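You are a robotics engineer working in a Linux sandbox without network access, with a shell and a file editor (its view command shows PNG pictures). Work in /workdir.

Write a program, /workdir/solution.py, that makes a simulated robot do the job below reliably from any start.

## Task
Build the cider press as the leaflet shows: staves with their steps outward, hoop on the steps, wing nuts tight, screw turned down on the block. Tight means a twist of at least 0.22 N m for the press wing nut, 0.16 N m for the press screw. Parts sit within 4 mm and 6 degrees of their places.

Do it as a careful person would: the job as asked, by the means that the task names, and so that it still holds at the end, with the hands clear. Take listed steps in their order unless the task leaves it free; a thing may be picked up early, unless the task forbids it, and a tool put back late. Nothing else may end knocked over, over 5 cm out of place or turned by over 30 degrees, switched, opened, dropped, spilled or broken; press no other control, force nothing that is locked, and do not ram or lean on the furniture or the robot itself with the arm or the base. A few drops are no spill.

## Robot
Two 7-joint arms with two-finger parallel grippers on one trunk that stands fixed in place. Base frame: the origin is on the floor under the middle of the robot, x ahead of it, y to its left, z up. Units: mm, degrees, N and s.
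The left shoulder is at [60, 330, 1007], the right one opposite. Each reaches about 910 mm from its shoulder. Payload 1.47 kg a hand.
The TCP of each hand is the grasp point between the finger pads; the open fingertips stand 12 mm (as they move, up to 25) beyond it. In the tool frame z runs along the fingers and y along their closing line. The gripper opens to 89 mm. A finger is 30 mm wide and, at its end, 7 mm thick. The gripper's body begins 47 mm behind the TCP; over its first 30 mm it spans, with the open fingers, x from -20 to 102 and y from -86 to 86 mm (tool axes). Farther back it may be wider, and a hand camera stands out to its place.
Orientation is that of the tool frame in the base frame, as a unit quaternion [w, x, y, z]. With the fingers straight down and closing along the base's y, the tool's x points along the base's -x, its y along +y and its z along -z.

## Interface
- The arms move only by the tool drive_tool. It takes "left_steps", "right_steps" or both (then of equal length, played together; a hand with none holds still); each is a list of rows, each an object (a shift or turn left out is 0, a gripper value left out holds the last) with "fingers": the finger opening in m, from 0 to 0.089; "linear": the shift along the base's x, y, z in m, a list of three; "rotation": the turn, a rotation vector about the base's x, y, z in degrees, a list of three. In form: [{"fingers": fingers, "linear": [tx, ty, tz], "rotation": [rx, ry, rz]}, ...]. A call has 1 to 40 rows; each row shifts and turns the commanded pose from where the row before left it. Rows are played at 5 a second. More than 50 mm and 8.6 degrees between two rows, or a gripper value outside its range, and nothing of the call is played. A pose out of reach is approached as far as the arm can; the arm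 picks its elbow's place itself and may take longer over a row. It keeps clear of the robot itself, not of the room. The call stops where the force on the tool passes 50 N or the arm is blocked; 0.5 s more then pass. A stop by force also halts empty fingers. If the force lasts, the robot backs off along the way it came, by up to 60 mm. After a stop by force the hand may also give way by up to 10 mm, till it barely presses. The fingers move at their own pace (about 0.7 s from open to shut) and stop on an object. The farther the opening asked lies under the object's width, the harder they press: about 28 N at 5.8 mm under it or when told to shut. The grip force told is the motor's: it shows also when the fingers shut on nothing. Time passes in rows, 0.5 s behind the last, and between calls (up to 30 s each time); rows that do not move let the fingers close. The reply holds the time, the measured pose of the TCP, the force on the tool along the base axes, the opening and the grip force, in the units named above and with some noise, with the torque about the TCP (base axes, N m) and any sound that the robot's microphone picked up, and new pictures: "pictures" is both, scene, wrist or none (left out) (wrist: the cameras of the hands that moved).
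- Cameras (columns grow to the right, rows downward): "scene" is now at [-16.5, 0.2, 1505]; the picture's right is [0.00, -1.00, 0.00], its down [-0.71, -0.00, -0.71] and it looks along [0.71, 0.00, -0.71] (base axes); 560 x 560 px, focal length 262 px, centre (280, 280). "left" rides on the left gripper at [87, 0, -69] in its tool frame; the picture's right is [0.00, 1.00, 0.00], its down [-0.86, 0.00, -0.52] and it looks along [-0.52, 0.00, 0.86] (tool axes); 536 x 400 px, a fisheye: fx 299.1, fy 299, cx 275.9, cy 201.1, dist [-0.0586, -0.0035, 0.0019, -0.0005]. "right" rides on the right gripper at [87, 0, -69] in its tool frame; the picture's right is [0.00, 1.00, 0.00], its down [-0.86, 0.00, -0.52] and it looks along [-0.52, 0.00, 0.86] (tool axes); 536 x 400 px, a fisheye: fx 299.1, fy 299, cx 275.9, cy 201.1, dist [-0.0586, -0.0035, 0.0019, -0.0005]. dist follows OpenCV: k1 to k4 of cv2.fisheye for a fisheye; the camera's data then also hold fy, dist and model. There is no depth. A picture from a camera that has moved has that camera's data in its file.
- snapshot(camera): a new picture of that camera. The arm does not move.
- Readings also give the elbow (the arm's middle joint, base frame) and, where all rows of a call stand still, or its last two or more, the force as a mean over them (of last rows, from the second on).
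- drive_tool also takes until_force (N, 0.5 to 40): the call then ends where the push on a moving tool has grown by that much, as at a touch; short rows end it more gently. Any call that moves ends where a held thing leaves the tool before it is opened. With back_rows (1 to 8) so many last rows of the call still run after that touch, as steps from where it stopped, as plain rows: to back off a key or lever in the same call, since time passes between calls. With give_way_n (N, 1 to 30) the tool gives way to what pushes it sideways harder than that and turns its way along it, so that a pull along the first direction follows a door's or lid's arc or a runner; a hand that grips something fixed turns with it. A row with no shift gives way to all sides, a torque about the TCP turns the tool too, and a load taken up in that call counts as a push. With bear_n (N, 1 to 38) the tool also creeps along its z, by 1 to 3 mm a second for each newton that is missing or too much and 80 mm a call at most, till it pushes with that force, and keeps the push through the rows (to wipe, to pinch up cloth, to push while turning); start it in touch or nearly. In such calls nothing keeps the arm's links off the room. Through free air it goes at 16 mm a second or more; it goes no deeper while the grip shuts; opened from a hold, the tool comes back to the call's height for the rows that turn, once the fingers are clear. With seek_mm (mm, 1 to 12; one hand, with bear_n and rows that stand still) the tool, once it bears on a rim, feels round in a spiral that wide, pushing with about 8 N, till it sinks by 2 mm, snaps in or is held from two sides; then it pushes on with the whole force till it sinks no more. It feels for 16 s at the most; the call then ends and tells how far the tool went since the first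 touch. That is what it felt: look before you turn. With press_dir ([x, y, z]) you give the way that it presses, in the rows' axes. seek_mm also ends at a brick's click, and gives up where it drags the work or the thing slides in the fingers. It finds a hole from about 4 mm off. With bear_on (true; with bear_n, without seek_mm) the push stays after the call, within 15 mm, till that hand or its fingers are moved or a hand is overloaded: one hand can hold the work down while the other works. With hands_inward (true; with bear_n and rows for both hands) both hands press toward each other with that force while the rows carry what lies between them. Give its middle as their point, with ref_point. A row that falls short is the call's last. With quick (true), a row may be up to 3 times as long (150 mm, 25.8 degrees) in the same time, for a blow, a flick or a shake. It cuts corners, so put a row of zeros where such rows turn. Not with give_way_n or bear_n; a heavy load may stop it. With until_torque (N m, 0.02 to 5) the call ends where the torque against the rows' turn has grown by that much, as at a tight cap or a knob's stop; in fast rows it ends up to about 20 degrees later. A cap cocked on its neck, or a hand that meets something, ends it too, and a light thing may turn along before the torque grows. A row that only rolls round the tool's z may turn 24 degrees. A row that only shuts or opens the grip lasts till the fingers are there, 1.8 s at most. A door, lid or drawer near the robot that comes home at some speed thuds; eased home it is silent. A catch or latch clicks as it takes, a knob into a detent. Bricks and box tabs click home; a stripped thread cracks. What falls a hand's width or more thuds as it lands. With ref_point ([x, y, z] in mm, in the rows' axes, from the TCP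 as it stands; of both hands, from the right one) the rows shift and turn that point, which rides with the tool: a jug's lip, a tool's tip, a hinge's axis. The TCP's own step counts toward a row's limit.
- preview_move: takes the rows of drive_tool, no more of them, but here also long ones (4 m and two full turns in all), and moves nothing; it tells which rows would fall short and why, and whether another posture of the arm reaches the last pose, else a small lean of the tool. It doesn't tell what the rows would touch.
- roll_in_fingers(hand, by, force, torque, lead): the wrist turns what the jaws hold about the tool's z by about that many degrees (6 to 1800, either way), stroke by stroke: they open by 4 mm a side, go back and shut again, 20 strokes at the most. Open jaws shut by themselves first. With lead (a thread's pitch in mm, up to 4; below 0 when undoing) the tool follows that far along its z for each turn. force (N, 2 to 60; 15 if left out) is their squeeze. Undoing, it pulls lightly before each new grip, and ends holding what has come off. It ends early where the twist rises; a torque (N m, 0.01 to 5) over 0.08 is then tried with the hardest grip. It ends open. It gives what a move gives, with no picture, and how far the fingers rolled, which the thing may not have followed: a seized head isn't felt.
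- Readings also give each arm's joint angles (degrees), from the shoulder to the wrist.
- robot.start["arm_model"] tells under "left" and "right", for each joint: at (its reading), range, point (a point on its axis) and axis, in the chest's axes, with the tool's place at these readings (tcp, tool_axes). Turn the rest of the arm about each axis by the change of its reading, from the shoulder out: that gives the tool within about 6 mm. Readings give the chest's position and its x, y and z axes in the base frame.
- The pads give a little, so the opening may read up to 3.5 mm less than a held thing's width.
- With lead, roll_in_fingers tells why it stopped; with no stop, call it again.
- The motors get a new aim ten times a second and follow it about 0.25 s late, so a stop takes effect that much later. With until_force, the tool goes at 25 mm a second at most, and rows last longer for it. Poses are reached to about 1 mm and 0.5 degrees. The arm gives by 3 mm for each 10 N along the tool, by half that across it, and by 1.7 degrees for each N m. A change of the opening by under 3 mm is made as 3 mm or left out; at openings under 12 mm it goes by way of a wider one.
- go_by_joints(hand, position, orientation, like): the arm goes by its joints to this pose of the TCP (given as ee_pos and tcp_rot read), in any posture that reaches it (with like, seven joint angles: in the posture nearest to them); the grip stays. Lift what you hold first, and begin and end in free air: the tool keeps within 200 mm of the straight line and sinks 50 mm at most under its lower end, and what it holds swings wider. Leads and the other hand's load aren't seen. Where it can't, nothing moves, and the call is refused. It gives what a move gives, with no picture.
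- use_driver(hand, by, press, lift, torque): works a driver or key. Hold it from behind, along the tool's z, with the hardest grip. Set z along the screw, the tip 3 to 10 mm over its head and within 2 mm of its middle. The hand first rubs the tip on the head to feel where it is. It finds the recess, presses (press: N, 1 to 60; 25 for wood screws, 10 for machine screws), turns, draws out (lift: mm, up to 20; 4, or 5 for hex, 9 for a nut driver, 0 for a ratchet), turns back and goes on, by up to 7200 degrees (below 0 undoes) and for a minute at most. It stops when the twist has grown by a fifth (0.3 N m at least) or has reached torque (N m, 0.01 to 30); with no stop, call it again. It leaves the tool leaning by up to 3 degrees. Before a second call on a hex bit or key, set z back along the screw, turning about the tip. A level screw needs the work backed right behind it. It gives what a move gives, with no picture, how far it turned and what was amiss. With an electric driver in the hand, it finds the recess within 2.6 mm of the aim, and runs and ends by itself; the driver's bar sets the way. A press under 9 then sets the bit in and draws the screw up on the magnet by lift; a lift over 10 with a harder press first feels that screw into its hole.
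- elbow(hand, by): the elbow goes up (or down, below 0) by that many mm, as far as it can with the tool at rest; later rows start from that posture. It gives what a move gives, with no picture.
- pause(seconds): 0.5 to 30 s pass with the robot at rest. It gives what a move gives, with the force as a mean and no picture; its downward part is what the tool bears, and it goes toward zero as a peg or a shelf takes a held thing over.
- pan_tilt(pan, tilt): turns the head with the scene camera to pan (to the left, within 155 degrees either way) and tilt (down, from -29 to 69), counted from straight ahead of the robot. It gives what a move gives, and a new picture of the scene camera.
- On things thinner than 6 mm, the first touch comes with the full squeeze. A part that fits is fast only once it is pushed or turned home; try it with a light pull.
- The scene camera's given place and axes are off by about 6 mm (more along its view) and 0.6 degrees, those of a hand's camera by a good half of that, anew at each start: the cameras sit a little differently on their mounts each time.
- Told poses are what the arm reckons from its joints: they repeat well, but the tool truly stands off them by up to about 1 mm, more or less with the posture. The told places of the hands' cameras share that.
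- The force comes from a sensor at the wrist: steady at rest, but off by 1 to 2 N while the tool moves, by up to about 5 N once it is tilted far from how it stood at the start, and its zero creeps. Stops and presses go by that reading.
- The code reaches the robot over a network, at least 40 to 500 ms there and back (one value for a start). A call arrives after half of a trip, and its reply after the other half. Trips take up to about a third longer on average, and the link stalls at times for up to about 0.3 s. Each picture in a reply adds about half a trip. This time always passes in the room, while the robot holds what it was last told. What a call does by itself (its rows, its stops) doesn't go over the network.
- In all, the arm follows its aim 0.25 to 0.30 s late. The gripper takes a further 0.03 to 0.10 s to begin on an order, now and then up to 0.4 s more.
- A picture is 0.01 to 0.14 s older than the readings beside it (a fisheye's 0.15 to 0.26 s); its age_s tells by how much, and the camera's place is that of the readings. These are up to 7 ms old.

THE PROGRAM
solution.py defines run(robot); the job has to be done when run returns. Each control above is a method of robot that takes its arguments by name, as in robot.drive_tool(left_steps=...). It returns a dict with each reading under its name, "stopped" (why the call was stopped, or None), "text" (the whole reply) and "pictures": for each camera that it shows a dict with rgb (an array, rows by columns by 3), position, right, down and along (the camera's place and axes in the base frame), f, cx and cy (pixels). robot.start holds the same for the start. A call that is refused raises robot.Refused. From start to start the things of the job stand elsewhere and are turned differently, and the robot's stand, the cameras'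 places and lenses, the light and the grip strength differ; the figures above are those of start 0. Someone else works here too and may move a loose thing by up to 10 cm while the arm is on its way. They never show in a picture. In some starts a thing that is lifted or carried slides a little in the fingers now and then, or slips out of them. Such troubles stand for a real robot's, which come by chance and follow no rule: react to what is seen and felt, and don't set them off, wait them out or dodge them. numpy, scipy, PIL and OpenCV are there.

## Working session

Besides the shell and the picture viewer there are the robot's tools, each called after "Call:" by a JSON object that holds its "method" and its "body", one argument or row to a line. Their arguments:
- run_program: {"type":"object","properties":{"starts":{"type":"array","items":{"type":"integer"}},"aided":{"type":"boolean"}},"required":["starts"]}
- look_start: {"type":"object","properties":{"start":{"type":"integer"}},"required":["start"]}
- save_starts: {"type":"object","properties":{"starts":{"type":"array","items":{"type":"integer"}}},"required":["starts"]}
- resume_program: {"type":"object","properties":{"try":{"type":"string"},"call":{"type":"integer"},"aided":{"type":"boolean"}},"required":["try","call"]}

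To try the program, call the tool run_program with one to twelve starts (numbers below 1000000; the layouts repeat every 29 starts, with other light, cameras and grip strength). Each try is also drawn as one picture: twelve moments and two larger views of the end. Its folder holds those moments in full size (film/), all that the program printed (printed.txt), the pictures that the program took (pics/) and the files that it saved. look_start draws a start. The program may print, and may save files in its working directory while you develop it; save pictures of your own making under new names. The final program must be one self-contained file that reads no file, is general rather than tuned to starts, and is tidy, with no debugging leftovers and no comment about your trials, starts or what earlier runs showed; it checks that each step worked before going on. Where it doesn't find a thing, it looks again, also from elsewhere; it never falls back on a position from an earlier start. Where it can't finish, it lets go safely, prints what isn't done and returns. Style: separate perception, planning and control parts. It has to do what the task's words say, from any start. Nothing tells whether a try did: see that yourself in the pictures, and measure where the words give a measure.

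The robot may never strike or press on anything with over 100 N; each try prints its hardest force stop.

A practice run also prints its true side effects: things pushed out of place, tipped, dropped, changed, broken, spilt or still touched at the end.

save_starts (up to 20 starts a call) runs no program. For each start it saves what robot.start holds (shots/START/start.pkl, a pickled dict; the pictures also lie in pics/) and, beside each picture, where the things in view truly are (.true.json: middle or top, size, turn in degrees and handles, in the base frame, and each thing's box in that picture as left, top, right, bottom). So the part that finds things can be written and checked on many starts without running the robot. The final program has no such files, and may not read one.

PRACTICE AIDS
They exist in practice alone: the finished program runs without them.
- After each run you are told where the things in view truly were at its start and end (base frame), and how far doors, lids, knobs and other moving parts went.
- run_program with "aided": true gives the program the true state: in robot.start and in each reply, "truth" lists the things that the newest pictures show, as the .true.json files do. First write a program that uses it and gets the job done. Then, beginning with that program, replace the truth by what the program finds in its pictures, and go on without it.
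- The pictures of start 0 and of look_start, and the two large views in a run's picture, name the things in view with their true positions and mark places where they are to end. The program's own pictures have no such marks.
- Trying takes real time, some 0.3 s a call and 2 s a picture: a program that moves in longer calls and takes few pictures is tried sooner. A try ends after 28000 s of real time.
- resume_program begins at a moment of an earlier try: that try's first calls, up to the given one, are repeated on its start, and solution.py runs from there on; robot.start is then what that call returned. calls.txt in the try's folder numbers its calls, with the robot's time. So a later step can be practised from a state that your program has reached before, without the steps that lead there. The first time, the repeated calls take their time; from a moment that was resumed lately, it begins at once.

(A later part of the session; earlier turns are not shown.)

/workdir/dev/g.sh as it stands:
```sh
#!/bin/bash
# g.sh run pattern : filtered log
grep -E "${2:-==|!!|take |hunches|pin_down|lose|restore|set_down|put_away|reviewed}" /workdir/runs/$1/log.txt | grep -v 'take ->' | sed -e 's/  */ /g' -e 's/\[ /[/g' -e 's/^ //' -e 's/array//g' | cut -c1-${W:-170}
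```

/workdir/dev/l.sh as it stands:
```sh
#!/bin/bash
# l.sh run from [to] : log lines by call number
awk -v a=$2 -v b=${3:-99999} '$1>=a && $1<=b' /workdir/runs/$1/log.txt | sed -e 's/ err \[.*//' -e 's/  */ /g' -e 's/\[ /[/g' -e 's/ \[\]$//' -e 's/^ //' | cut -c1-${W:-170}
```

```bash
cd /workdir; for s in 11 12 13 14 15 16; do echo "--- $s"; W=170 dev/g.sh 028_start$s "== step|TROUBLE|take |set_down ->|inject"; done
```

```text
--- 11
42 77 == step 0 STAVE real 158
43 77 take stave right [565.1 -190.2 806.3] lean0 to [814.6 9.6 760.3] e20 h174>0 tilt35>35 w28 drop0 st610/633 real 170
70 173 set_down -> [-1.3 -0.7 -0.8 -0.1 0.1 -0.7]
70 173 == step 1 STAVE real 245
71 173 take stave right [559.6 -244.9 806.7] lean0 to [805.2 44.6 760.3] e20 h174>30 tilt35>35 w28 drop14 st602/629 real 255
84 214 injected drop
84 214 !! set_down Dropped('the injected drop')
84 214 !! TROUBLE Dropped('the injected drop')
173 372 == step 1 STAVE real 488
177 409 take stave left [666.3 215.3 806.3] lean0 to [605. 120. 740.3] e0 h86>-90 tilt17>17 w8 drop0 st568/495 real 642
200 452 set_down -> [0.1 0.2 -0.1 -0.1 0. 0.4]
200 452 == step 1 STAVE real 683
204 460 take stave right [605.1 120.3 800.2] lean0 to [805.2 44.6 760.3] e20 h0>30 tilt40>40 w28 drop14 st518/612 real 692
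227 500 set_down -> [-0.6 0.2 -0.6 0.3 -0. -0.4]
227 500 == step 2 STAVE real 723
231 511 take stave left [621.7 219.6 806.3] lean0 to [779.5 70.2 760.3] e20 h86>-30 tilt15>15 w8 drop4 st524/640 real 731
243 533 injected drop
243 533 !! set_down Dropped('the injected drop')
243 533 !! TROUBLE Dropped('the injected drop')
351 754 == step 2 STAVE real 1009
355 774 take stave left [670.3 267.4 804.9] lean0 to [779.5 70.2 760.3] e20 h86>-30 tilt15>15 w8 drop4 st557/640 real 1021
381 822 set_down -> [0.5 -0.3 -1.5 -0.4 -0.5 -0.4]
381 822 == step 3 STAVE real 1066
382 822 take stave left [565.7 223.9 812.6] lean9 to [744.5 79.6 760.3] e20 h86>0 tilt35>35 w8 drop0 st447/530 real 1069
395 849 injected drop
395 849 !! set_down Dropped('the injected drop')
395 849 !! TROUBLE Dropped('the injected drop')
523 1126 == step 3 STAVE real 1364
524 1126 take stave right [656.7 -199.8 805.9] lean0 to [744.5 79.6 760.3] e20 h85>0 tilt35>35 w8 drop0 st516/608 real 1368
600 1252 set_down -> [0.4 -0.7 -0.1 -0.1 0.4 -0.3]
600 1252 == step 4 STAVE real 1460
601 1252 take stave right [649.9 -252.7 806.1] lean0 to [709.5 70.2 760.3] e20 h85>30 tilt35>35 w8 drop0 st513/553 real 1464
613 1279 injected drop
613 1279 !! set_down Dropped('the injected drop')
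613 1279 !! TROUBLE Dropped('the injected drop')
702 1452 == step 4 STAVE real 1673
703 1452 take stave right [653.6 -231.4 814.9] lean1 to [709.5 70.2 760.3] e20 h83>30 tilt35>35 w8 drop0 st517/553 real 1678
711 1476 !! take Missed('the fingers missed the stave')
711 1476 !! TROUBLE Missed('the fingers missed the stave')
797 1650 == step 4 STAVE real 1834
798 1650 take stave right [654.3 -232.3 815. ] lean1 to [709.5 70.2 760.3] e20 h82>30 tilt30>30 w8 drop0 st519/572 real 1838
836 1716 !! TROUBLE Trouble('the stave is not where it was set down')
943 1942 == step 4 STAVE real 2081
947 1979 take stave left [643.3 113.1 766. ] lean90 to [675. 360. 740.3] e0 h-145>-90 tilt-30>60 w28 drop0 st475/597 real 2123
970 2020 set_down -> [0.1 0.9 -1. -0.2 0. -0.2]
970 2020 == step 4 STAVE real 2157
971 2020 take stave left [675.1 361.1 799.3] lean0 to [709.5 70.2 760.3] e20 h-0>30 tilt35>35 w8 drop0 st401/556 real 2160
975 2033 !! take Missed('the stave is no longer where it was')
975 2033 !! TROUBLE Missed('the stave is no longer where it was')
1079 2235 == step 4 STAVE real 2357
1080 2235 take stave right [610.6 -195.3 806.9] lean0 to [709.5 70.2 760.3] e20 h85>30 tilt35>35 w8 drop0 st470/553 real 2367
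1104 2292 set_down -> [0.9 -1.2 -0.1 -0.6 0.1 0. ]
1104 2292 == step 5 STAVE real 2403
--- 12
42 77 == step 0 STAVE real 157
43 77 take stave left [564.3 218.9 806.6] lean0 to [815.1 10.4 760.6] e20 h-2>-180 tilt-35>-35 w28 drop0 st610/625 real 167
70 160 set_down -> [-1.6 -0. -1.8 0.1 1.3 -0.3]
70 160 == step 1 STAVE real 223
74 173 take stave right [570.3 -199.8 806.6] lean0 to [805.7 45.3 760.6] e20 h182>30 tilt35>35 w28 drop14 st622/630 real 235
87 206 injected drop
87 206 !! set_down Dropped('the injected drop')
87 206 !! TROUBLE Dropped('the injected drop')
147 317 == step 1 STAVE real 385
148 317 take stave right [572.8 -251.8 806.2] lean0 to [805.7 45.3 760.6] e20 h182>30 tilt35>35 w28 drop14 st616/630 real 397
174 399 set_down -> [0.1 -0.2 -0.3 -0. 0.1 -0.2]
174 399 == step 2 STAVE real 468
178 414 take stave left [655.4 215.1 806.7] lean0 to [780.1 71. 760.6] e20 h88>-30 tilt15>15 w8 drop4 st558/641 real 489
191 435 injected drop
191 435 !! set_down Dropped('the injected drop')
191 435 !! TROUBLE Dropped('the injected drop')
251 547 == step 2 STAVE real 650
252 547 take stave left [656. 214.9 805. ] lean0 to [780.1 71. 760.6] e20 h89>-30 tilt17>17 w8 drop14 st563/632 real 664
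277 622 set_down -> [0.5 -1. -0.7 -0.2 -0.4 -0.1]
277 622 == step 3 STAVE real 715
281 629 take stave right [576.8 -186.9 818.7] lean0 to [745.1 80.3 760.6] e20 h91>0 tilt35>35 w8 drop0 st453/609 real 721
294 652 injected drop
294 652 !! set_down Dropped('the injected drop')
294 652 !! TROUBLE Dropped('the injected drop')
354 761 == step 3 STAVE real 842
355 761 take stave right [662.5 -195.9 806.2] lean0 to [745.1 80.3 760.6] e20 h92>0 tilt35>35 w8 drop0 st541/609 real 848
379 821 set_down -> [-0.3 -0.2 -0.4 -0. 0. 0.1]
379 821 == step 4 STAVE real 882
380 821 take stave right [666.2 -250. 806.2] lean0 to [710.1 70.9 760.6] e20 h92>30 tilt35>35 w8 drop0 st550/554 real 892
392 852 injected drop
392 852 !! set_down Dropped('the injected drop')
392 852 !! TROUBLE Dropped('the injected drop')
451 962 == step 4 STAVE real 1037
452 962 take stave right [679.1 -238.6 821. ] lean0 to [710.1 70.9 760.6] e20 h86>30 tilt30>30 w8 drop0 st547/573 real 1044
476 1021 set_down -> [-0.1 0.3 -0.5 0.3 -0.2 -0.1]
476 1021 == step 5 STAVE real 1078
--- 13
42 79 == step 0 STAVE real 170
43 79 take stave left [553. 223.8 805.7] lean0 to [814.3 8.3 759.8] e20 h-3>-180 tilt-35>-35 w28 drop0 st598/625 real 181
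68 158 set_down -> [-0.6 -0.7 1.3 -0.1 0.9 0.3]
68 158 == step 1 STAVE real 233
69 158 take stave left [556.1 277. 805.8] lean0 to [805. 43.3 759.8] e20 h-3>-150 tilt-40>-40 w28 drop14 st620/639 real 236
81 200 injected drop
81 200 !! set_down Dropped('the injected drop')
81 200 !! TROUBLE Dropped('the injected drop')
152 325 == step 1 STAVE real 429
153 325 take stave right [589.9 -276.8 805.7] lean0 to [805. 43.3 759.8] e20 h-172>30 tilt35>35 w28 drop14 st631/628 real 437
177 401 set_down -> [-0.8 0.1 -0.4 -0.3 0.4 0.3]
177 401 == step 2 STAVE real 519
181 411 take stave left [644.9 219.5 805.5] lean0 to [779.4 69. 759.8] e20 h86>-30 tilt15>15 w8 drop4 st548/640 real 532
194 435 injected drop
194 435 !! set_down Dropped('the injected drop')
194 435 !! TROUBLE Dropped('the injected drop')
302 652 == step 2 STAVE real 794
306 671 take stave left [645.6 218.9 804. ] lean0 to [779.4 69. 759.8] e20 h86>-30 tilt15>15 w8 drop4 st546/640 real 802
330 716 set_down -> [0.6 -0.4 -1.1 -0.1 -0.3 -0.3]
330 716 == step 3 STAVE real 846
334 726 take stave right [673.9 -212.1 805.8] lean0 to [744.4 78.4 759.7] e20 h98>-0 tilt35>35 w8 drop0 st567/607 real 852
347 751 injected drop
347 751 !! set_down Dropped('the injected drop')
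347 751 !! TROUBLE Dropped('the injected drop')
458 986 == step 3 STAVE real 1114
459 986 take stave right [682.7 -273.8 804. ] lean11 to [744.4 78.4 759.7] e20 h99>-0 tilt46>35 w8 drop0 st599/608 real 1120
484 1050 set_down -> [-0.3 -0.3 -0.4 -0. -0.2 -0.1]
484 1050 == step 4 STAVE real 1166
485 1050 take stave right [671.1 -233.2 807.1] lean29 to [709.4 69.1 759.7] e20 h100>30 tilt58>30 w8 drop0 st569/571 real 1168
488 1060 !! take Missed('the stave is no longer where it was')
488 1060 !! TROUBLE Missed('the stave is no longer where it was')
568 1217 == step 4 STAVE real 1346
569 1217 take stave right [628.9 -218.2 805.6] lean0 to [709.4 69.1 759.7] e20 h98>30 tilt30>30 w8 drop0 st521/571 real 1356
582 1252 injected drop
582 1252 !! set_down Dropped('the injected drop')
582 1252 !! TROUBLE Dropped('the injected drop')
686 1486 == step 4 STAVE real 1601
687 1486 take stave right [633.9 -204.7 817. ] lean0 to [709.4 69.1 759.7] e20 h93>30 tilt25>25 w8 drop0 st517/592 real 1606
711 1540 set_down -> [0.5 0. -0.7 -0.1 -0.3 -1.7]
711 1540 == step 5 STAVE real 1644
--- 14
42 79 == step 0 STAVE real 174
43 79 take stave left [547.5 226.4 806.2] lean0 to [814.4 9.7 760.2] e20 h-2>-180 tilt-40>-40 w28 drop0 st613/608 real 184
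68 160 set_down -> [-0.5 0.3 1.6 -0. 0.6 -0.4]
68 160 == step 1 STAVE real 239
72 174 take stave right [566.1 -239.3 806.2] lean0 to [805.1 44.7 760.2] e20 h161>30 tilt40>40 w28 drop14 st615/611 real 251
85 220 injected drop
85 220 !! set_down Dropped('the injected drop')
85 220 !! TROUBLE Dropped('the injected drop')
160 366 == step 1 STAVE real 488
161 366 take stave right [583.3 -190.1 806. ] lean0 to [805.1 44.7 760.2] e20 h161>30 tilt35>35 w28 drop14 st616/629 real 496
185 435 set_down -> [-1. -0.8 -0.4 -0.2 0.5 0.4]
185 435 == step 2 STAVE real 560
189 450 take stave left [639.9 224.2 806. ] lean0 to [779.5 70.4 760.2] e20 h88>-30 tilt15>15 w8 drop4 st543/640 real 582
202 479 injected drop
202 479 !! set_down Dropped('the injected drop')
202 479 !! TROUBLE Dropped('the injected drop')
295 670 == step 2 STAVE real 783
299 689 take stave left [640.2 224.5 807.8] lean0 to [779.5 70.4 760.2] e20 h89>-30 tilt15>15 w8 drop4 st544/640 real 798
323 742 set_down -> [-0.7 0.1 -0.8 0.4 -0. -0.4]
323 742 == step 3 STAVE real 854
327 754 take stave right [670.1 -219.3 806.1] lean0 to [744.5 79.8 760.2] e20 h71>-0 tilt35>35 w8 drop0 st493/608 real 863
340 780 injected drop
340 780 !! set_down Dropped('the injected drop')
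340 780 !! TROUBLE Dropped('the injected drop')
430 977 == step 3 STAVE real 1106
431 977 take stave right [625.8 -205.4 806.1] lean0 to [744.5 79.8 760.2] e20 h71>-0 tilt35>35 w8 drop0 st449/608 real 1116
457 1038 set_down -> [0.4 0.6 -1.4 0.5 -0.4 -0.4]
457 1038 == step 4 STAVE real 1155
458 1038 take stave right [652.3 -269.5 806. ] lean0 to [709.5 70.5 760.2] e20 h71>30 tilt35>35 w8 drop0 st481/553 real 1159
470 1063 injected drop
470 1063 !! set_down Dropped('the injected drop')
470 1063 !! TROUBLE Dropped('the injected drop')
559 1248 == step 4 STAVE real 1369
560 1248 take stave right [660.4 -244.4 816.9] lean0 to [709.5 70.5 760.2] e20 h67>30 tilt30>30 w8 drop0 st484/572 real 1373
584 1305 set_down -> [0.3 0. -1. 0.3 0.1 -0.2]
584 1305 == step 5 STAVE real 1414
--- 15
42 81 == step 0 STAVE real 166
43 81 take stave left [570.6 246.5 806.3] lean0 to [814.4 9.8 760.3] e20 h-10>-180 tilt-35>-35 w28 drop0 st613/624 real 177
72 172 set_down -> [-0.7 -0.3 -1.4 0. 0.7 -0.4]
72 172 == step 1 STAVE real 242
76 210 take stave right [688.4 -222.3 806.3] lean0 to [605. -160. 740.3] e0 h94>-90 tilt17>17 w8 drop0 st571/535 real 365
89 234 injected drop
89 234 !! set_down Dropped('the injected drop')
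89 234 !! TROUBLE Dropped('the injected drop')
149 348 == step 1 STAVE real 499
150 348 take stave right [683.6 -213.4 817.7] lean0 to [605. -160. 740.3] e0 h89>-90 tilt20>20 w8 drop0 st561/540 real 657
173 424 set_down -> [0.6 -3. -0.1 0. -0.1 -0.2]
173 424 == step 1 STAVE real 694
174 424 take stave right [605.5 -163. 800.2] lean0 to [805. 44.8 760.3] e20 h-0>30 tilt40>40 w28 drop14 st351/611 real 698
197 468 set_down -> [-0.4 0.2 -0.5 0.2 0.1 0.2]
197 468 == step 2 STAVE real 731
201 481 take stave left [661.4 231.1 806.3] lean0 to [779.4 70.5 760.3] e20 h80>-30 tilt15>15 w8 drop4 st551/640 real 744
214 505 injected drop
214 505 !! set_down Dropped('the injected drop')
214 505 !! TROUBLE Dropped('the injected drop')
274 621 == step 2 STAVE real 865
275 621 take stave left [662.1 231.7 805.9] lean0 to [779.4 70.5 760.3] e20 h79>-30 tilt17>17 w8 drop14 st551/632 real 875
298 686 set_down -> [1.1 -0.6 -1.5 -0.3 -0.6 0.1]
298 686 == step 3 STAVE real 917
299 686 take stave left [669.8 282. 805.7] lean0 to [744.4 79.9 760.3] e20 h80>-0 tilt35>35 w8 drop0 st547/530 real 924
311 716 injected drop
311 716 !! set_down Dropped('the injected drop')
311 716 !! TROUBLE Dropped('the injected drop')
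370 831 == step 3 STAVE real 1077
374 853 take stave right [642.5 -225.2 806.2] lean0 to [744.4 79.9 760.3] e20 h94>-0 tilt35>35 w8 drop0 st528/608 real 1090
398 902 set_down -> [0.4 -0.1 -0.8 0.3 -0.1 -0.3]
398 902 == step 4 STAVE real 1133
399 902 take stave right [690.3 -275.4 806. ] lean0 to [709.4 70.5 760.3] e20 h94>30 tilt35>35 w8 drop0 st581/553 real 1136
411 931 injected drop
411 931 !! set_down Dropped('the injected drop')
411 931 !! TROUBLE Dropped('the injected drop')
518 1185 == step 4 STAVE real 1397
519 1185 take stave left [614.9 238.4 806.5] lean1 to [709.4 70.5 760.3] e20 h82>30 tilt35>35 w8 drop0 st523/555 real 1862
543 1262 set_down -> [0.6 -0.5 -1.4 0.1 -0. 0.2]
543 1262 == step 5 STAVE real 1901
--- 16
42 77 == step 0 STAVE real 159
43 77 take stave left [573.6 231.2 806.4] lean0 to [814.9 10.1 760.4] e20 h0>-180 tilt-35>-35 w28 drop0 st616/625 real 170
68 167 set_down -> [-0.7 -0.7 -1.3 -0.1 0.5 -0.5]
68 167 == step 1 STAVE real 241
72 180 take stave right [579.2 -211.2 806.4] lean0 to [805.5 45.1 760.4] e20 h180>30 tilt35>35 w28 drop14 st627/630 real 259
85 209 injected drop
85 209 !! set_down Dropped('the injected drop')
85 209 !! TROUBLE Dropped('the injected drop')
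145 320 == step 1 STAVE real 413
146 320 take stave right [579.1 -262.9 806.8] lean0 to [805.5 45.1 760.4] e20 h180>30 tilt35>35 w28 drop14 st621/630 real 422
170 394 set_down -> [-0.1 0.3 -0.4 0.2 -0.3 -0.1]
170 394 == step 2 STAVE real 497
174 406 take stave left [664.7 231.7 806.4] lean0 to [779.8 70.7 760.4] e20 h90>-30 tilt15>15 w8 drop4 st566/641 real 512
187 436 injected drop
187 436 !! set_down Dropped('the injected drop')
187 436 !! TROUBLE Dropped('the injected drop')
247 549 == step 2 STAVE real 676
248 549 take stave left [667. 230.4 804.2] lean0 to [779.8 70.7 760.4] e20 h92>-30 tilt17>17 w8 drop14 st573/632 real 691
273 621 set_down -> [0. -0.3 -1. 0.1 -0.2 -0.2]
273 621 == step 3 STAVE real 738
277 629 take stave right [671.4 -211.7 806.9] lean0 to [744.8 80. 760.5] e20 h90>0 tilt35>35 w8 drop0 st542/608 real 745
290 656 injected drop
290 656 !! set_down Dropped('the injected drop')
290 656 !! TROUBLE Dropped('the injected drop')
368 813 == step 3 STAVE real 927
372 834 take stave right [671.2 -274. 808.3] lean11 to [744.8 80. 760.5] e20 h90>0 tilt51>40 w8 drop0 st558/594 real 938
399 887 set_down -> [-0.1 0.3 -0.5 0.1 -0.2 -0.2]
399 887 == step 4 STAVE real 980
400 887 take stave right [671.9 -230.6 809.4] lean28 to [709.8 70.6 760.5] e20 h87>30 tilt58>30 w8 drop0 st549/573 real 986
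407 904 !! take Missed('the fingers missed the stave')
407 904 !! TROUBLE Missed('the fingers missed the stave')
466 1009 == step 4 STAVE real 1095
470 1028 take stave left [665.6 283.7 806. ] lean0 to [709.8 70.6 760.5] e20 h90>30 tilt35>35 w8 drop0 st572/556 real 1105
483 1051 injected drop
483 1051 !! set_down Dropped('the injected drop')
483 1051 !! TROUBLE Dropped('the injected drop')
572 1239 == step 4 STAVE real 1319
573 1239 take stave left [624.7 327.9 773.6] lean91 to [709.8 70.6 760.5] e20 h-45>-150 tilt56>-35 w8 drop0 st370/556 real 1328
581 1266 !! take Missed('the fingers missed the stave')
581 1266 !! TROUBLE Missed('the fingers missed the stave')
655 1422 == step 4 STAVE real 1480
656 1422 take stave left [610.5 283.4 813.6] lean9 to [709.8 70.6 760.5] e20 h93>30 tilt35>35 w8 drop0 st481/556 real 1491
662 1447 !! take Missed('the fingers met something over the stave')
662 1447 !! TROUBLE Missed('the fingers met something over the stave')
736 1552 == step 4 STAVE real 1640
737 1552 take stave left [622.6 333.4 774.6] lean91 to [709.8 70.6 760.5] e20 h135>30 tilt-51>40 w8 drop0 st368/545 real 1648
762 1646 set_down -> [-0.2 -0. -0.4 0. -0. -0.2]
762 1646 == step 5 STAVE real 1697
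```

```bash
cd /workdir; cat src/l_job.py src/j_handler.py
```

```text
# ======================================================================================
# Control: the job
# ======================================================================================

MOST_TRIES = 14     # moves and looks round that may go by without a step getting done


class Step:
    def __init__(self, shape, place):
        self.shape, self.place, self.kind = shape, place, KINDS[shape]
        self.seats = [Seat(place @ spin(z=turn), self.kind.entry) for turn in self.kind.turns]
        self.thing, self.tight = None, False

    @property
    def done(self):
        return self.thing is not None and (self.tight or self.shape not in THREADS)

    def seated(self, pose):
        """The exact pose of a part that is seen in this step's place, or None if it is not there."""
        off = inverse(self.place) @ pose
        turn, sunk = heading(off), 0.0
        if self.shape in THREADS:
            sunk = np.clip(off[2, 3], -THREADS[self.shape].run, 2)
        elif self.shape.period > ROUND:
            turn -= wrap(turn, self.shape.period)
        exact = shift(z=sunk) @ spin(z=turn)
        apart = np.linalg.norm(carry(off, self.shape.middle) - carry(exact, self.shape.middle))
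        return self.place @ exact if apart < 3.2 and np.linalg.norm(turn_between(exact, off)) < 5 else None

    def update(self, bench):
        """Notes whether the part has left its place, or one has come to it."""
        if self.thing and not self.thing.fitted:
            self.thing, self.tight = None, False
        for thing in bench.loose(self.shape):
            pose = None if self.thing else self.seated(thing.pose)
            if pose is not None:
                self.thing, thing.pose, thing.fitted = thing, pose, True


class Job:
    def __init__(self, robot):
        self.rig = Rig(robot)
        self.lookout = Lookout(self.rig)
        self.handler, self.steps = None, []

    def begin(self, scatter):
        self.lookout.survey(scatter)
        self.handler = Handler(self.rig)
        self.steps = [Step(shape, self.rig.bench.press.pose @ place) for shape, place in LEAFLET_STEPS]

    def choose(self, step):
        """The best move toward a step; what has fallen onto the press comes first."""
        def seats_for(things):
            others = [thing for thing in bench.things if thing in things or thing not in strays]
            free = bench.apart(carry(step.place, step.shape.skin()), others, 2) > 1
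            return step.seats if free and things[0].shape is step.shape else []

        bench, strays = self.rig.bench, self.rig.bench.strays()
        parts = [thing for thing in bench.loose(step.shape) if thing not in strays]
        for things in [[thing] for thing in strays] + ([parts] if parts and seats_for(parts) else []):
            for move in Mover(bench, KINDS[things[0].shape]).plans(things, seats_for(things)):
                if self.handler.can_make(move):
                    return move
        raise Trouble(f'no {step.kind.name} can be brought to its place')

    def advance(self, step):
        if step.thing:
            step.tight = Fork(self.rig, step.thing, step.place).screw_home()
            return
        move = self.choose(step)
        self.handler.make(move)
        step.update(self.rig.bench)
        if isinstance(move, Push):
            raise Trouble(f'the {move.kind.name} had to be pushed out into the open')
        if move.seat in step.seats and not step.thing:
            move.thing.mishaps[move.side, move.grip] += 1
            raise Trouble(f'the {step.kind.name} does not sit in its place')

    def free_hands(self):
        for arm in self.rig.arms.values():
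            if arm.load:
                self.handler.put_away(arm)
            elif not arm.is_home and arm.pose[2, 3] < arm.home[2, 3] - 40:
                arm.feel(arm.raised(APPROACH), 15)

    def review(self, scatter):
        self.free_hands()
        self.lookout.review(scatter)
        for step in self.steps:
            step.update(self.rig.bench)

    def note(self, trouble):
        print(f'setback: {trouble}')
        for arm in self.rig.arms.values():
            if arm.load and isinstance(trouble, Dropped):
                self.rig.bench.lose([arm.load])
                arm.load = None

    def work(self):
        """Does the steps in order. After a setback, when the staves stand and at the end it looks everything over."""
        unsure, tries, most_done = False, 0, 0
        while tries < MOST_TRIES:
            left = [step for step in self.steps if not step.done]
            try:
                if not self.steps:
                    self.begin(15 * min(tries, 2))
                elif unsure:
                    self.review(15 * min(tries, 4))
                    unsure = False
                elif left:
                    self.advance(left[0])
                    unsure = left[0].done and (len(left) == 1 or left[1].shape is HOOP)
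                else:
                    return
            except Trouble as trouble:
                self.note(trouble)
                unsure = bool(self.steps)
            done = sum(step.done for step in self.steps)
            tries, most_done = (0, done) if done > most_done else (tries + 1, most_done)

    def finish(self):
        """Leaves the hands empty and clear, and tells what is not done."""
        for last in (False, False, True) if self.steps else ():
            try:
                for arm in self.rig.arms.values():
                    if arm.load:
                        self.handler.abandon(arm) if last else self.handler.put_away(arm)
                self.rig.park()
            except Trouble as trouble:
                self.note(trouble)
        left = [step.kind.name for step in self.steps if not step.done] if self.steps else ['everything']
        print('not done: ' + ', '.join(left) if left else 'the press is built')


def run(robot):
    job = Job(robot)
    try:
        job.work()
    finally:
        job.finish()


# ======================================================================================
# Control: taking parts and setting them down
# ======================================================================================

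# Spreads of a held part's pose along the tool's axes: as it was taken, after a slide, and after a swing.
IN_HAND, SLID, SWUNG = (1.2, 0.4, 1.2, 0.4, 1, 0.4), (2.5, 0.5, 2.5, 0.7, 2.5, 0.7), (4, 1, 4, 2, 9, 2)


class Missed(Trouble):
    """A thing did not lie as it was thought to."""


def hole_search(pitch, ahead):
    """Sideways offsets at which to try a hole, nearest first; a part is least sure along the fingers' width."""
    spots = [pitch * (i * toward(0) + j * toward(60)) for i in range(-6, 7) for j in range(-6, 7)]
    return carry(spin(z=ahead), sorted(spots, key=lambda spot: round(np.hypot(spot[0] / 1.3, spot[1]), 2)))


class Handler:
    def __init__(self, rig):
        self.rig, self.bench = rig, rig.bench

    def see(self, picture, group, guess, spreads):
        """A group of things in a picture, sought ever wider round a guess; None if it isn't there."""
        shape, blockers = joined(group), self.bench.blockers(*group)
        sightings = []
        for spread in spreads:
            sightings.append(Sighting([picture], shape, guess, spread, blockers))
            if sightings[-1].support > 0.6 and sightings[-1].quality > SURE:
                break
        seen = max(sightings, key=lambda seen: seen.quality)
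        return seen if seen.quality > SURE or (seen.sharp and shape in SHINY) else None

    def check_load(self, arm, steps):
        """Updates how the load sits in the fingers; gives the picture from where the hand then stands.

        Two pictures, one of the steps apart, tell the load's edges from those behind it. A part
        that is seen end on shows too few edges to tell a slide; that is left to the touch.
        """
        def sight(slide, spread):
            guess, play = moved(picture.tool @ arm.taken, -slide * UP), KINDS[arm.load.shape].play
            return Sighting([picture.steadied(first)], arm.load.shape, guess, np.maximum(spread, (0, 0, 0, play, 0, play)),
                            self.bench.blockers(arm.load), picture.tool @ shift(z=fingertip(arm.opening) - 8))

        first, body = arm.look(), arm.body()
        arm.slide(max((moved(arm.pose, step) for step in steps),
                      key=lambda pose: self.bench.room(body, pose, [arm.load], 8) - min(9, strain(arm.side, pose))), 6)
        picture = arm.look()
        seen = sight(0, IN_HAND)
        if seen.count > 90 and seen.support < 0.8:
            other = max([sight(slide, SLID) for slide in range(0, 33, 8)] + [sight(slide, SWUNG) for slide in (0, 10)],
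                        key=lambda other: other.support)
            if other.support > max(0.68, seen.support + 0.12):
                seen, arm.taken = other, inverse(picture.tool) @ other.pose
        clear = seen.count > 90 and seen.support > (0.6 if seen.count > 135 else 0.75)
        arm.held = inverse(picture.tool) @ seen.pose if clear else arm.taken
        arm.load.pose = picture.tool @ arm.held
        return picture

    def offset(self, picture):
        """How far the press seems shifted from this posture of the arm, whose reckoning is not exact."""
        press = self.bench.press
        seen = Sighting([picture], PRESS, press.pose, (0.8, 0.8, 0.4, 0.02, 0.02, 0.02), self.bench.blockers(press))
        return seen.pose @ inverse(press.pose) if seen.support > 0.3 else np.eye(4)

    def can_make(self, move):
        """Whether the robot agrees that the arm reaches all the stops of a move."""
        arm = self.rig.arms[move.side]
        self.rig.park(but=arm)
        if isinstance(move, Push):
            stops = [withdrawn(move.start, APPROACH), move.start, move.end]
        else:
            stops = [] if arm.load else [withdrawn(move.thing.pose @ move.grip.pose, rise) for rise in (APPROACH, 0)]
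            stops += [moved(move.seat.pose @ move.grip.pose, rise * UP) for rise in (move.seat.entry + HOVER, move.drop)]
        return arm.reaches(waypoints([arm.state] + [state_of(move.side, stop) for stop in stops]))

    def make(self, move):
        if isinstance(move, Push):
            return self.push(move)
        try:
            self.take(move)
            self.set_down(move)
        except Trouble as trouble:
            move.thing.mishaps[move.side, move.grip] += 1
            move.thing.doubtful = isinstance(trouble, Missed) and (not move.thing.holder or len(move.thing.mishaps) > 1)
            raise

    def push(self, push):
        arm = self.rig.arms[push.side]
        push.thing.mishaps[push.side, push] += 1
        self.rig.go(arm, withdrawn(push.start, APPROACH), 0)
        if arm.feel(push.start):
            arm.feel(push.end, 9)
            relocate([push.thing], moved(push.thing.pose, 0.7 * (arm.pose - push.start)[:3, 3]))
            arm.slide(blend(arm.pose, push.start, 0.1))

    # ---- taking

    def aim_at(self, arm, move):
        """Corrects a thing's pose by a look from just over it."""
        thing, picture, group = move.thing, arm.look(), self.bench.group(move.thing)
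        seen = self.see(picture, group, group[0].pose, ((1.5, 1.5, 0.5, 0.1, 0.1, 1), (5, 5, 0.5, 0.1, 0.1, 6)))
        if seen is None or not seen.sharp:
            raise Missed(f'the {move.kind.name} is no longer where it was')
        before = group[0].pose
        relocate(group, seen.pose)
        if thing.holder:
            pose = (self.see(picture, [thing], thing.pose, ((0.4, 0.4, 0.2, 0.15, 0.15, 1),)) or thing).pose
            relocate(group, level_with(seen.pose, before))
            thing.pose = pose

    def take(self, move):
        arm, thing, grip = self.rig.arms[move.side], move.thing, move.grip
        self.rig.go(arm, withdrawn(thing.pose @ grip.pose, APPROACH), grip.opening)
        self.aim_at(arm, move)
        tool = thing.pose @ grip.pose
        arm.slide(withdrawn(tool, APPROACH - 5))
        if not arm.feel(tool) and np.linalg.norm(arm.pose[:3, 3] - tool[:3, 3]) > 2:
            raise Missed(f'the fingers met something over the {move.kind.name}')
        if lowest_tip(tool, grip.width) < self.bench.height + 3:
            arm.feel(moved(arm.pose, -6 * UP), 2.5, 1)
            arm.slide(moved(arm.pose, (fingertip(grip.width) - fingertip(grip.opening) + 0.6) * UP))
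        arm.set_fingers(0)
        if not max(-3.5, 1.5 - grip.width) < arm.opening - grip.width < 2.5:
            arm.set_fingers(grip.opening)
            raise Missed(f'the fingers missed the {move.kind.name}')
        # The jaws centre and square the part; the rest of the hand's error stays in the grip.
        error = inverse(arm.pose) @ tool
        pitch = turn_between(np.eye(4), error)[1]
        arm.held = arm.taken = shift(error[0, 3], 0, error[2, 3]) @ spin(y=pitch) @ inverse(grip.pose)
        arm.load, arm.grip, thing.holder = thing, grip, None
        self.lift(arm)

    def lift(self, arm):
        """Draws the load straight up till it is free of what it stood in, and checks how it hangs."""
        thing = arm.load
        rise = next((rise for rise in range(30, 140, 6)
                     if self.bench.room(thing.shape, moved(thing.pose, (rise - SLIDE) * UP), [thing], 9, 4.0) > 8), 30)
        if stretch(arm.side, moved(arm.pose, rise * UP)) > FULL_STRETCH + 4:
            rise = 30
        if not arm.feel(moved(arm.pose, (rise - 10) * UP), 15, 5):
            raise Trouble(f'the {KINDS[thing.shape].name} is stuck')
        self.check_load(arm, [10 * UP])

    # ---- setting down

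    def height(self, arm, place):
        """How far the load is over a place."""
        return (arm.pose @ arm.held)[2, 3] - place[2, 3]

    def line_up(self, arm, seat):
        """Brings the load square over a seat, by the camera; gives the seat's pose as seen from there."""
        picture = self.check_load(arm, carry(spin(z=heading(arm.pose)), [[x, y, 2] for x in (-9, 9) for y in (-4, 4)]))
        place = seat.pose
        if seat.holder:
            place = (self.see(picture, [seat.holder], seat.holder.pose, [(1, 1, 0.3, 0.02, 0.02, 0.02)]) or seat.holder).pose
            place = place @ inverse(seat.holder.pose) @ seat.pose
        elif seat.entry:
            place = self.offset(picture) @ seat.pose
        goal = moved(place, (seat.entry + HOVER - 2) * UP) @ inverse(arm.held)
        arm.slide(level_with(goal, arm.pose) if goal[2, 3] < arm.pose[2, 3] else goal, 6)
        arm.slide(goal, 4)
        return place

    def enter(self, arm, move, place, tries):
        """Feels for the hole round the place where it was seen; tells whether the load went in."""
        entry, rim = move.seat.entry, -np.inf
        bottom = moved(place, (max(entry - 10, move.drop) - 0.5) * UP) @ inverse(arm.held)
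        for count, aside in enumerate(hole_search(move.kind.pitch, heading(arm.pose))[:tries]):
            goal = moved(bottom, aside)
            if count:
                over = moved(arm.pose, 4 * UP)
                arm.follow([moved(arm.pose, 2 * UP), over] + [level_with(goal, over)] * 2)
            arm.feel(goal, 3.5, 2)
            if self.height(arm, place) < max(entry - 4.3, rim - min(entry - 2, 14)):
                return True
            rim = max(rim, min(self.height(arm, place), entry + SLIDE))
        return False

    def lower(self, arm, move, place, idle_force):
        """Lowers the load to where it is let go, giving way to what rubs on it."""
        beyond = 0 if move.drop else 1.5 if move.seat.entry else 8
        for _ in range(5):
            left = self.height(arm, place) - move.drop
            if left < 0.8 or arm.feel(moved(arm.pose, -(left + beyond) * UP), 5 if move.seat.entry else 3.5, 3):
                return
            if self.height(arm, place) - move.drop < 2 or not move.seat.entry:
                return
            arm.rest()
            aside = (arm.read('contact_force') - idle_force) * (1, 1, 0) * 0.15
            arm.slide(moved(arm.pose, np.clip(aside, -1, 1) + 0.8 * UP))

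    def let_go(self, arm):
        """Opens the fingers as far as there is room, and draws the hand up, or back if something is over them."""
        thing, arm.load = arm.load, None
        openings = np.linspace(arm.grip.opening, arm.grip.width + 5, 4)
        arm.set_fingers(next((opening for opening in openings
                              if self.bench.fine_room(whole_hand(round(opening)), arm.pose, [thing]) > 2), openings[-1]))
        hand = whole_hand(round(arm.opening))
        arm.feel(max((arm.raised(APPROACH), arm.pose @ shift(z=-APPROACH)), key=lambda goal: min(
            0, *(self.bench.fine_room(hand, blend(arm.pose, goal, share)) + 2 for share in (0.25, 0.5, 0.75, 1)))), 20, 5)

    def set_down(self, move):
        arm, thing, seat = self.rig.arms[move.side], move.thing, move.seat
        self.rig.go(arm, moved(seat.pose, (seat.entry + HOVER) * UP) @ inverse(arm.held))
        for tries in (9, 40):
            place = self.line_up(arm, seat)
            arm.rest()
            idle_force = arm.read('contact_force')
            if not seat.entry or self.enter(arm, move, place, tries):
                break
            arm.slide(moved(arm.pose, max(6, seat.entry + HOVER - self.height(arm, place)) * UP), 6)
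        else:
            raise Trouble(f'the {move.kind.name} does not go in')
        self.lower(arm, move, place, idle_force)
        self.let_go(arm)
        spreads = ((1, 1, 1, 0.7, 0.7, 1), (2, 2, 6, 3, 3, 3)) if seat.entry else ((1.5, 1.5, 0.4, 0.1, 0.1, 2), STANDING)
        picture = arm.look()
        sightings = [self.see(picture, [thing], guess, spreads) for guess in (place, thing.pose)[:1 + bool(move.drop)]]
        seen = max((seen for seen in sightings if seen and seen.pose[2, 3] > place[2, 3] - 2.8),
                   key=lambda seen: seen.quality, default=None)
        if seen is None:
            raise Trouble(f'the {move.kind.name} is not where it was set down')
        thing.pose, thing.holder = seat.pose @ inverse(place) @ seen.pose, seat.holder

    def put_away(self, arm):
        """Sets the load down on a free spot."""
        self.lift(arm)
        grip = Grip(inverse(arm.held), arm.grip.width, arm.grip.opening)
        moves = Mover(self.bench, KINDS[arm.load.shape]).put_downs(arm.side, arm.load, grip)
        moves = list(itertools.islice(filter(self.can_make, moves), 2))
        if not moves:
            raise Trouble(f'there is no place to put the {KINDS[arm.load.shape].name} down')
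        self.set_down(moves[self.rig.dice.integers(len(moves))])

    def abandon(self, arm):
        """Lowers the load till it rests on whatever is under it, and lets go."""
        arm.feel(moved(arm.pose, (self.bench.height - carry(arm.load.pose, arm.load.shape.skin())[:, 2].min() - 3) * UP))
        self.let_go(arm)
```

```bash
cd /workdir; grep -n "inject" -B25 -A12 dev/dbg.py | head -90; W=200 dev/l.sh 028_start14 72 86
```

```text
109-    cnt = ST.setdefault('cnt', collections.Counter()); cnt[k] += 1
110-    if step.thing and OPT.get('nofork'): step.tight = True; return
111-    if cnt[k] > OPT.get('skip', 99):
112-        ST.setdefault('notes', []).append('SKIP%d' % k); log('== SKIP'); step.thing = Thing(step.shape, step.place); step.thing.fitted = step.tight = True; return
113-    return _adv(s, step)
114-Job.advance = adv
115-_rev = Job.review
116-def rev(s, *a):
117-    if OPT.get('nofork') and all(x.done for x in s.steps): return
118-    if not any(x.load for x in s.rig.arms.values()): save(s)
119-    log('== review', 'real %.0f' % (time.time() - T0)); ST['alltruth'] = []; _rev(s, *a); log(' reviewed; lost', [NAMES[g[0].shape] for g in s.rig.bench.lost])
120-Job.review = rev
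121-_note = Job.note
122-def note(s, t): log('!! TROUBLE', repr(t)); ST.setdefault('notes', []).append('%s:%s' % (ST.get('step'), str(t)[4:34])); _note(s, t)
123-Job.note = note
124-_print = print
125-def print(*a, **k):
126-    if 'file' in k or not str(a[0]).startswith('setback'): _print(*a, **k)
127-if 'only' in OPT: LEAFLET_STEPS = [LEAFLET_STEPS[k] for k in OPT['only']]
128-MOST_TRIES = OPT.get('tries', MOST_TRIES)
129-_fol = Arm.follow
130-def fol(s, poses):
131-    k = OPT.get('drop', {}).get(ST.get('step'))
132-    if k is not None and s.load and np.linalg.norm(poses[-1][:2, 3] - s.pose[:2, 3]) > 60:
133-        del OPT['drop'][ST['step']]; rows = s.rows(poses); k = min(k, len(rows) - 4); rows = rows[:k + 3]; rows[k]['fingers'] = (s.grip.width + 9) / 1000
134:        s.play(rows[-40:]); log('   injected drop'); raise Dropped('the injected drop')
135-    if s.load and len(poses) > 5: log('   carry', *[(p @ s.held)[:3, 3].round() for p in poses[::max(1, len(poses) // 5)]])
136-    return _fol(s, poses)
137-Arm.follow = fol
138-def unpack(d):
139-    G = globals(); b = Bench(d['things'][0][1], [])
140-    for n, p, f, h in d['things'][1:]: t = Thing(G[n], p); t.fitted = f; b.things.append(t)
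141-    for t, (n, p, f, h) in zip(b.things, d['things']): t.holder = h and b.things[h]
142-    for g in d['lost']:
143-        ts = [Thing(G[n], p) for n, p in g]; b.lost.append(ts)
144-        for t in ts[1:]: t.holder = ts[0]
145-    b.palettes = {k and G[k]: np.float64(v) / 100 for k, v in d['palettes'].items()}
146-    return b
72 174 can_make -> True
72 174 take stave right [566.1 -239.3 806.2] lean0 to [805.1 44.7 760.2] e20 h161>30 tilt40>40 w28 drop14 st615/611 real 251
76 183 see ? 1 d [-0.7 -2.3 -0.4 -0.1 0.1 0.1] s0.80 a0.92 n452
76 183 see STAVE 1 d [0.2 -0. -0. -0. -0.1 -0.1] s0.74 a0.99 n83
78 187 > r [574.1 -243.9 880.9] F [0.2, -0.1, 0.2] M [-0.04, 0.0, -0.05] w 41.8
80 191 > r [574.3 -244.1 907.6] F [0.0, 0.1, -0.4] M [-0.06, 0.01, -0.04] w 28.1
83 194 see STAVE 1 d [-2.8 0.6 1.3 0.1 -0.2 -0.2] s0.72 a0.92 n115
83 194 see STAVE 1 d [-3.8 0.6 2.2 -0. -0.3 -0.1] s0.72 a0.93 n116
83 194 see STAVE 1 d [-0.7 0.5 1.6 -0.1 1.1 -0.5] s0.64 a0.95 n113
83 194 see STAVE 1 d [3.6 0.5 -3.5 -0.2 1.2 -0.5] s0.67 a0.94 n108
83 194 see STAVE 1 d [-2. 0.9 1. -0.3 -2.8 -0. ] s0.58 a0.97 n82
83 194 see STAVE 1 d [2.4 0.8 -4.1 -0.2 -2.7 0. ] s0.59 a0.98 n82
83 194 see STAVE 1 d [-3.9 0.3 2.3 0.1 -0.3 0. ] s0.72 a0.93 n116
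83 194 see STAVE 1 d [2.2 0.4 -5. -0. -0.2 0. ] s0.74 a0.92 n115
83 194 check_load -> held [0.7 0. -0.2] est-true [-2.4 -2.7 -0.6] tilt 0.0/1
83 194 take -> w 28.1 q [-16. 53. 38. 56. -8. 112. -144.]
85 220 > r [582.3 -230.6 963.7] F [0.0, 0.2, -0.1] M [-0.07, 0.0, -0.04] w 36.7 ['heard: thud']
85 220 injected drop
85 220 !! set_down Dropped('the injected drop')
85 220 !! TROUBLE Dropped('the injected drop')
85 220 lose STAVE [575.9 -232.9 887.2]
85 220 == review real 319
86 223 > r [583.3 -228.7 1008.7] F [0.1, -0.1, 0.0] M [-0.05, 0.0, -0.06] w 36.7 ['heard: thud']
```

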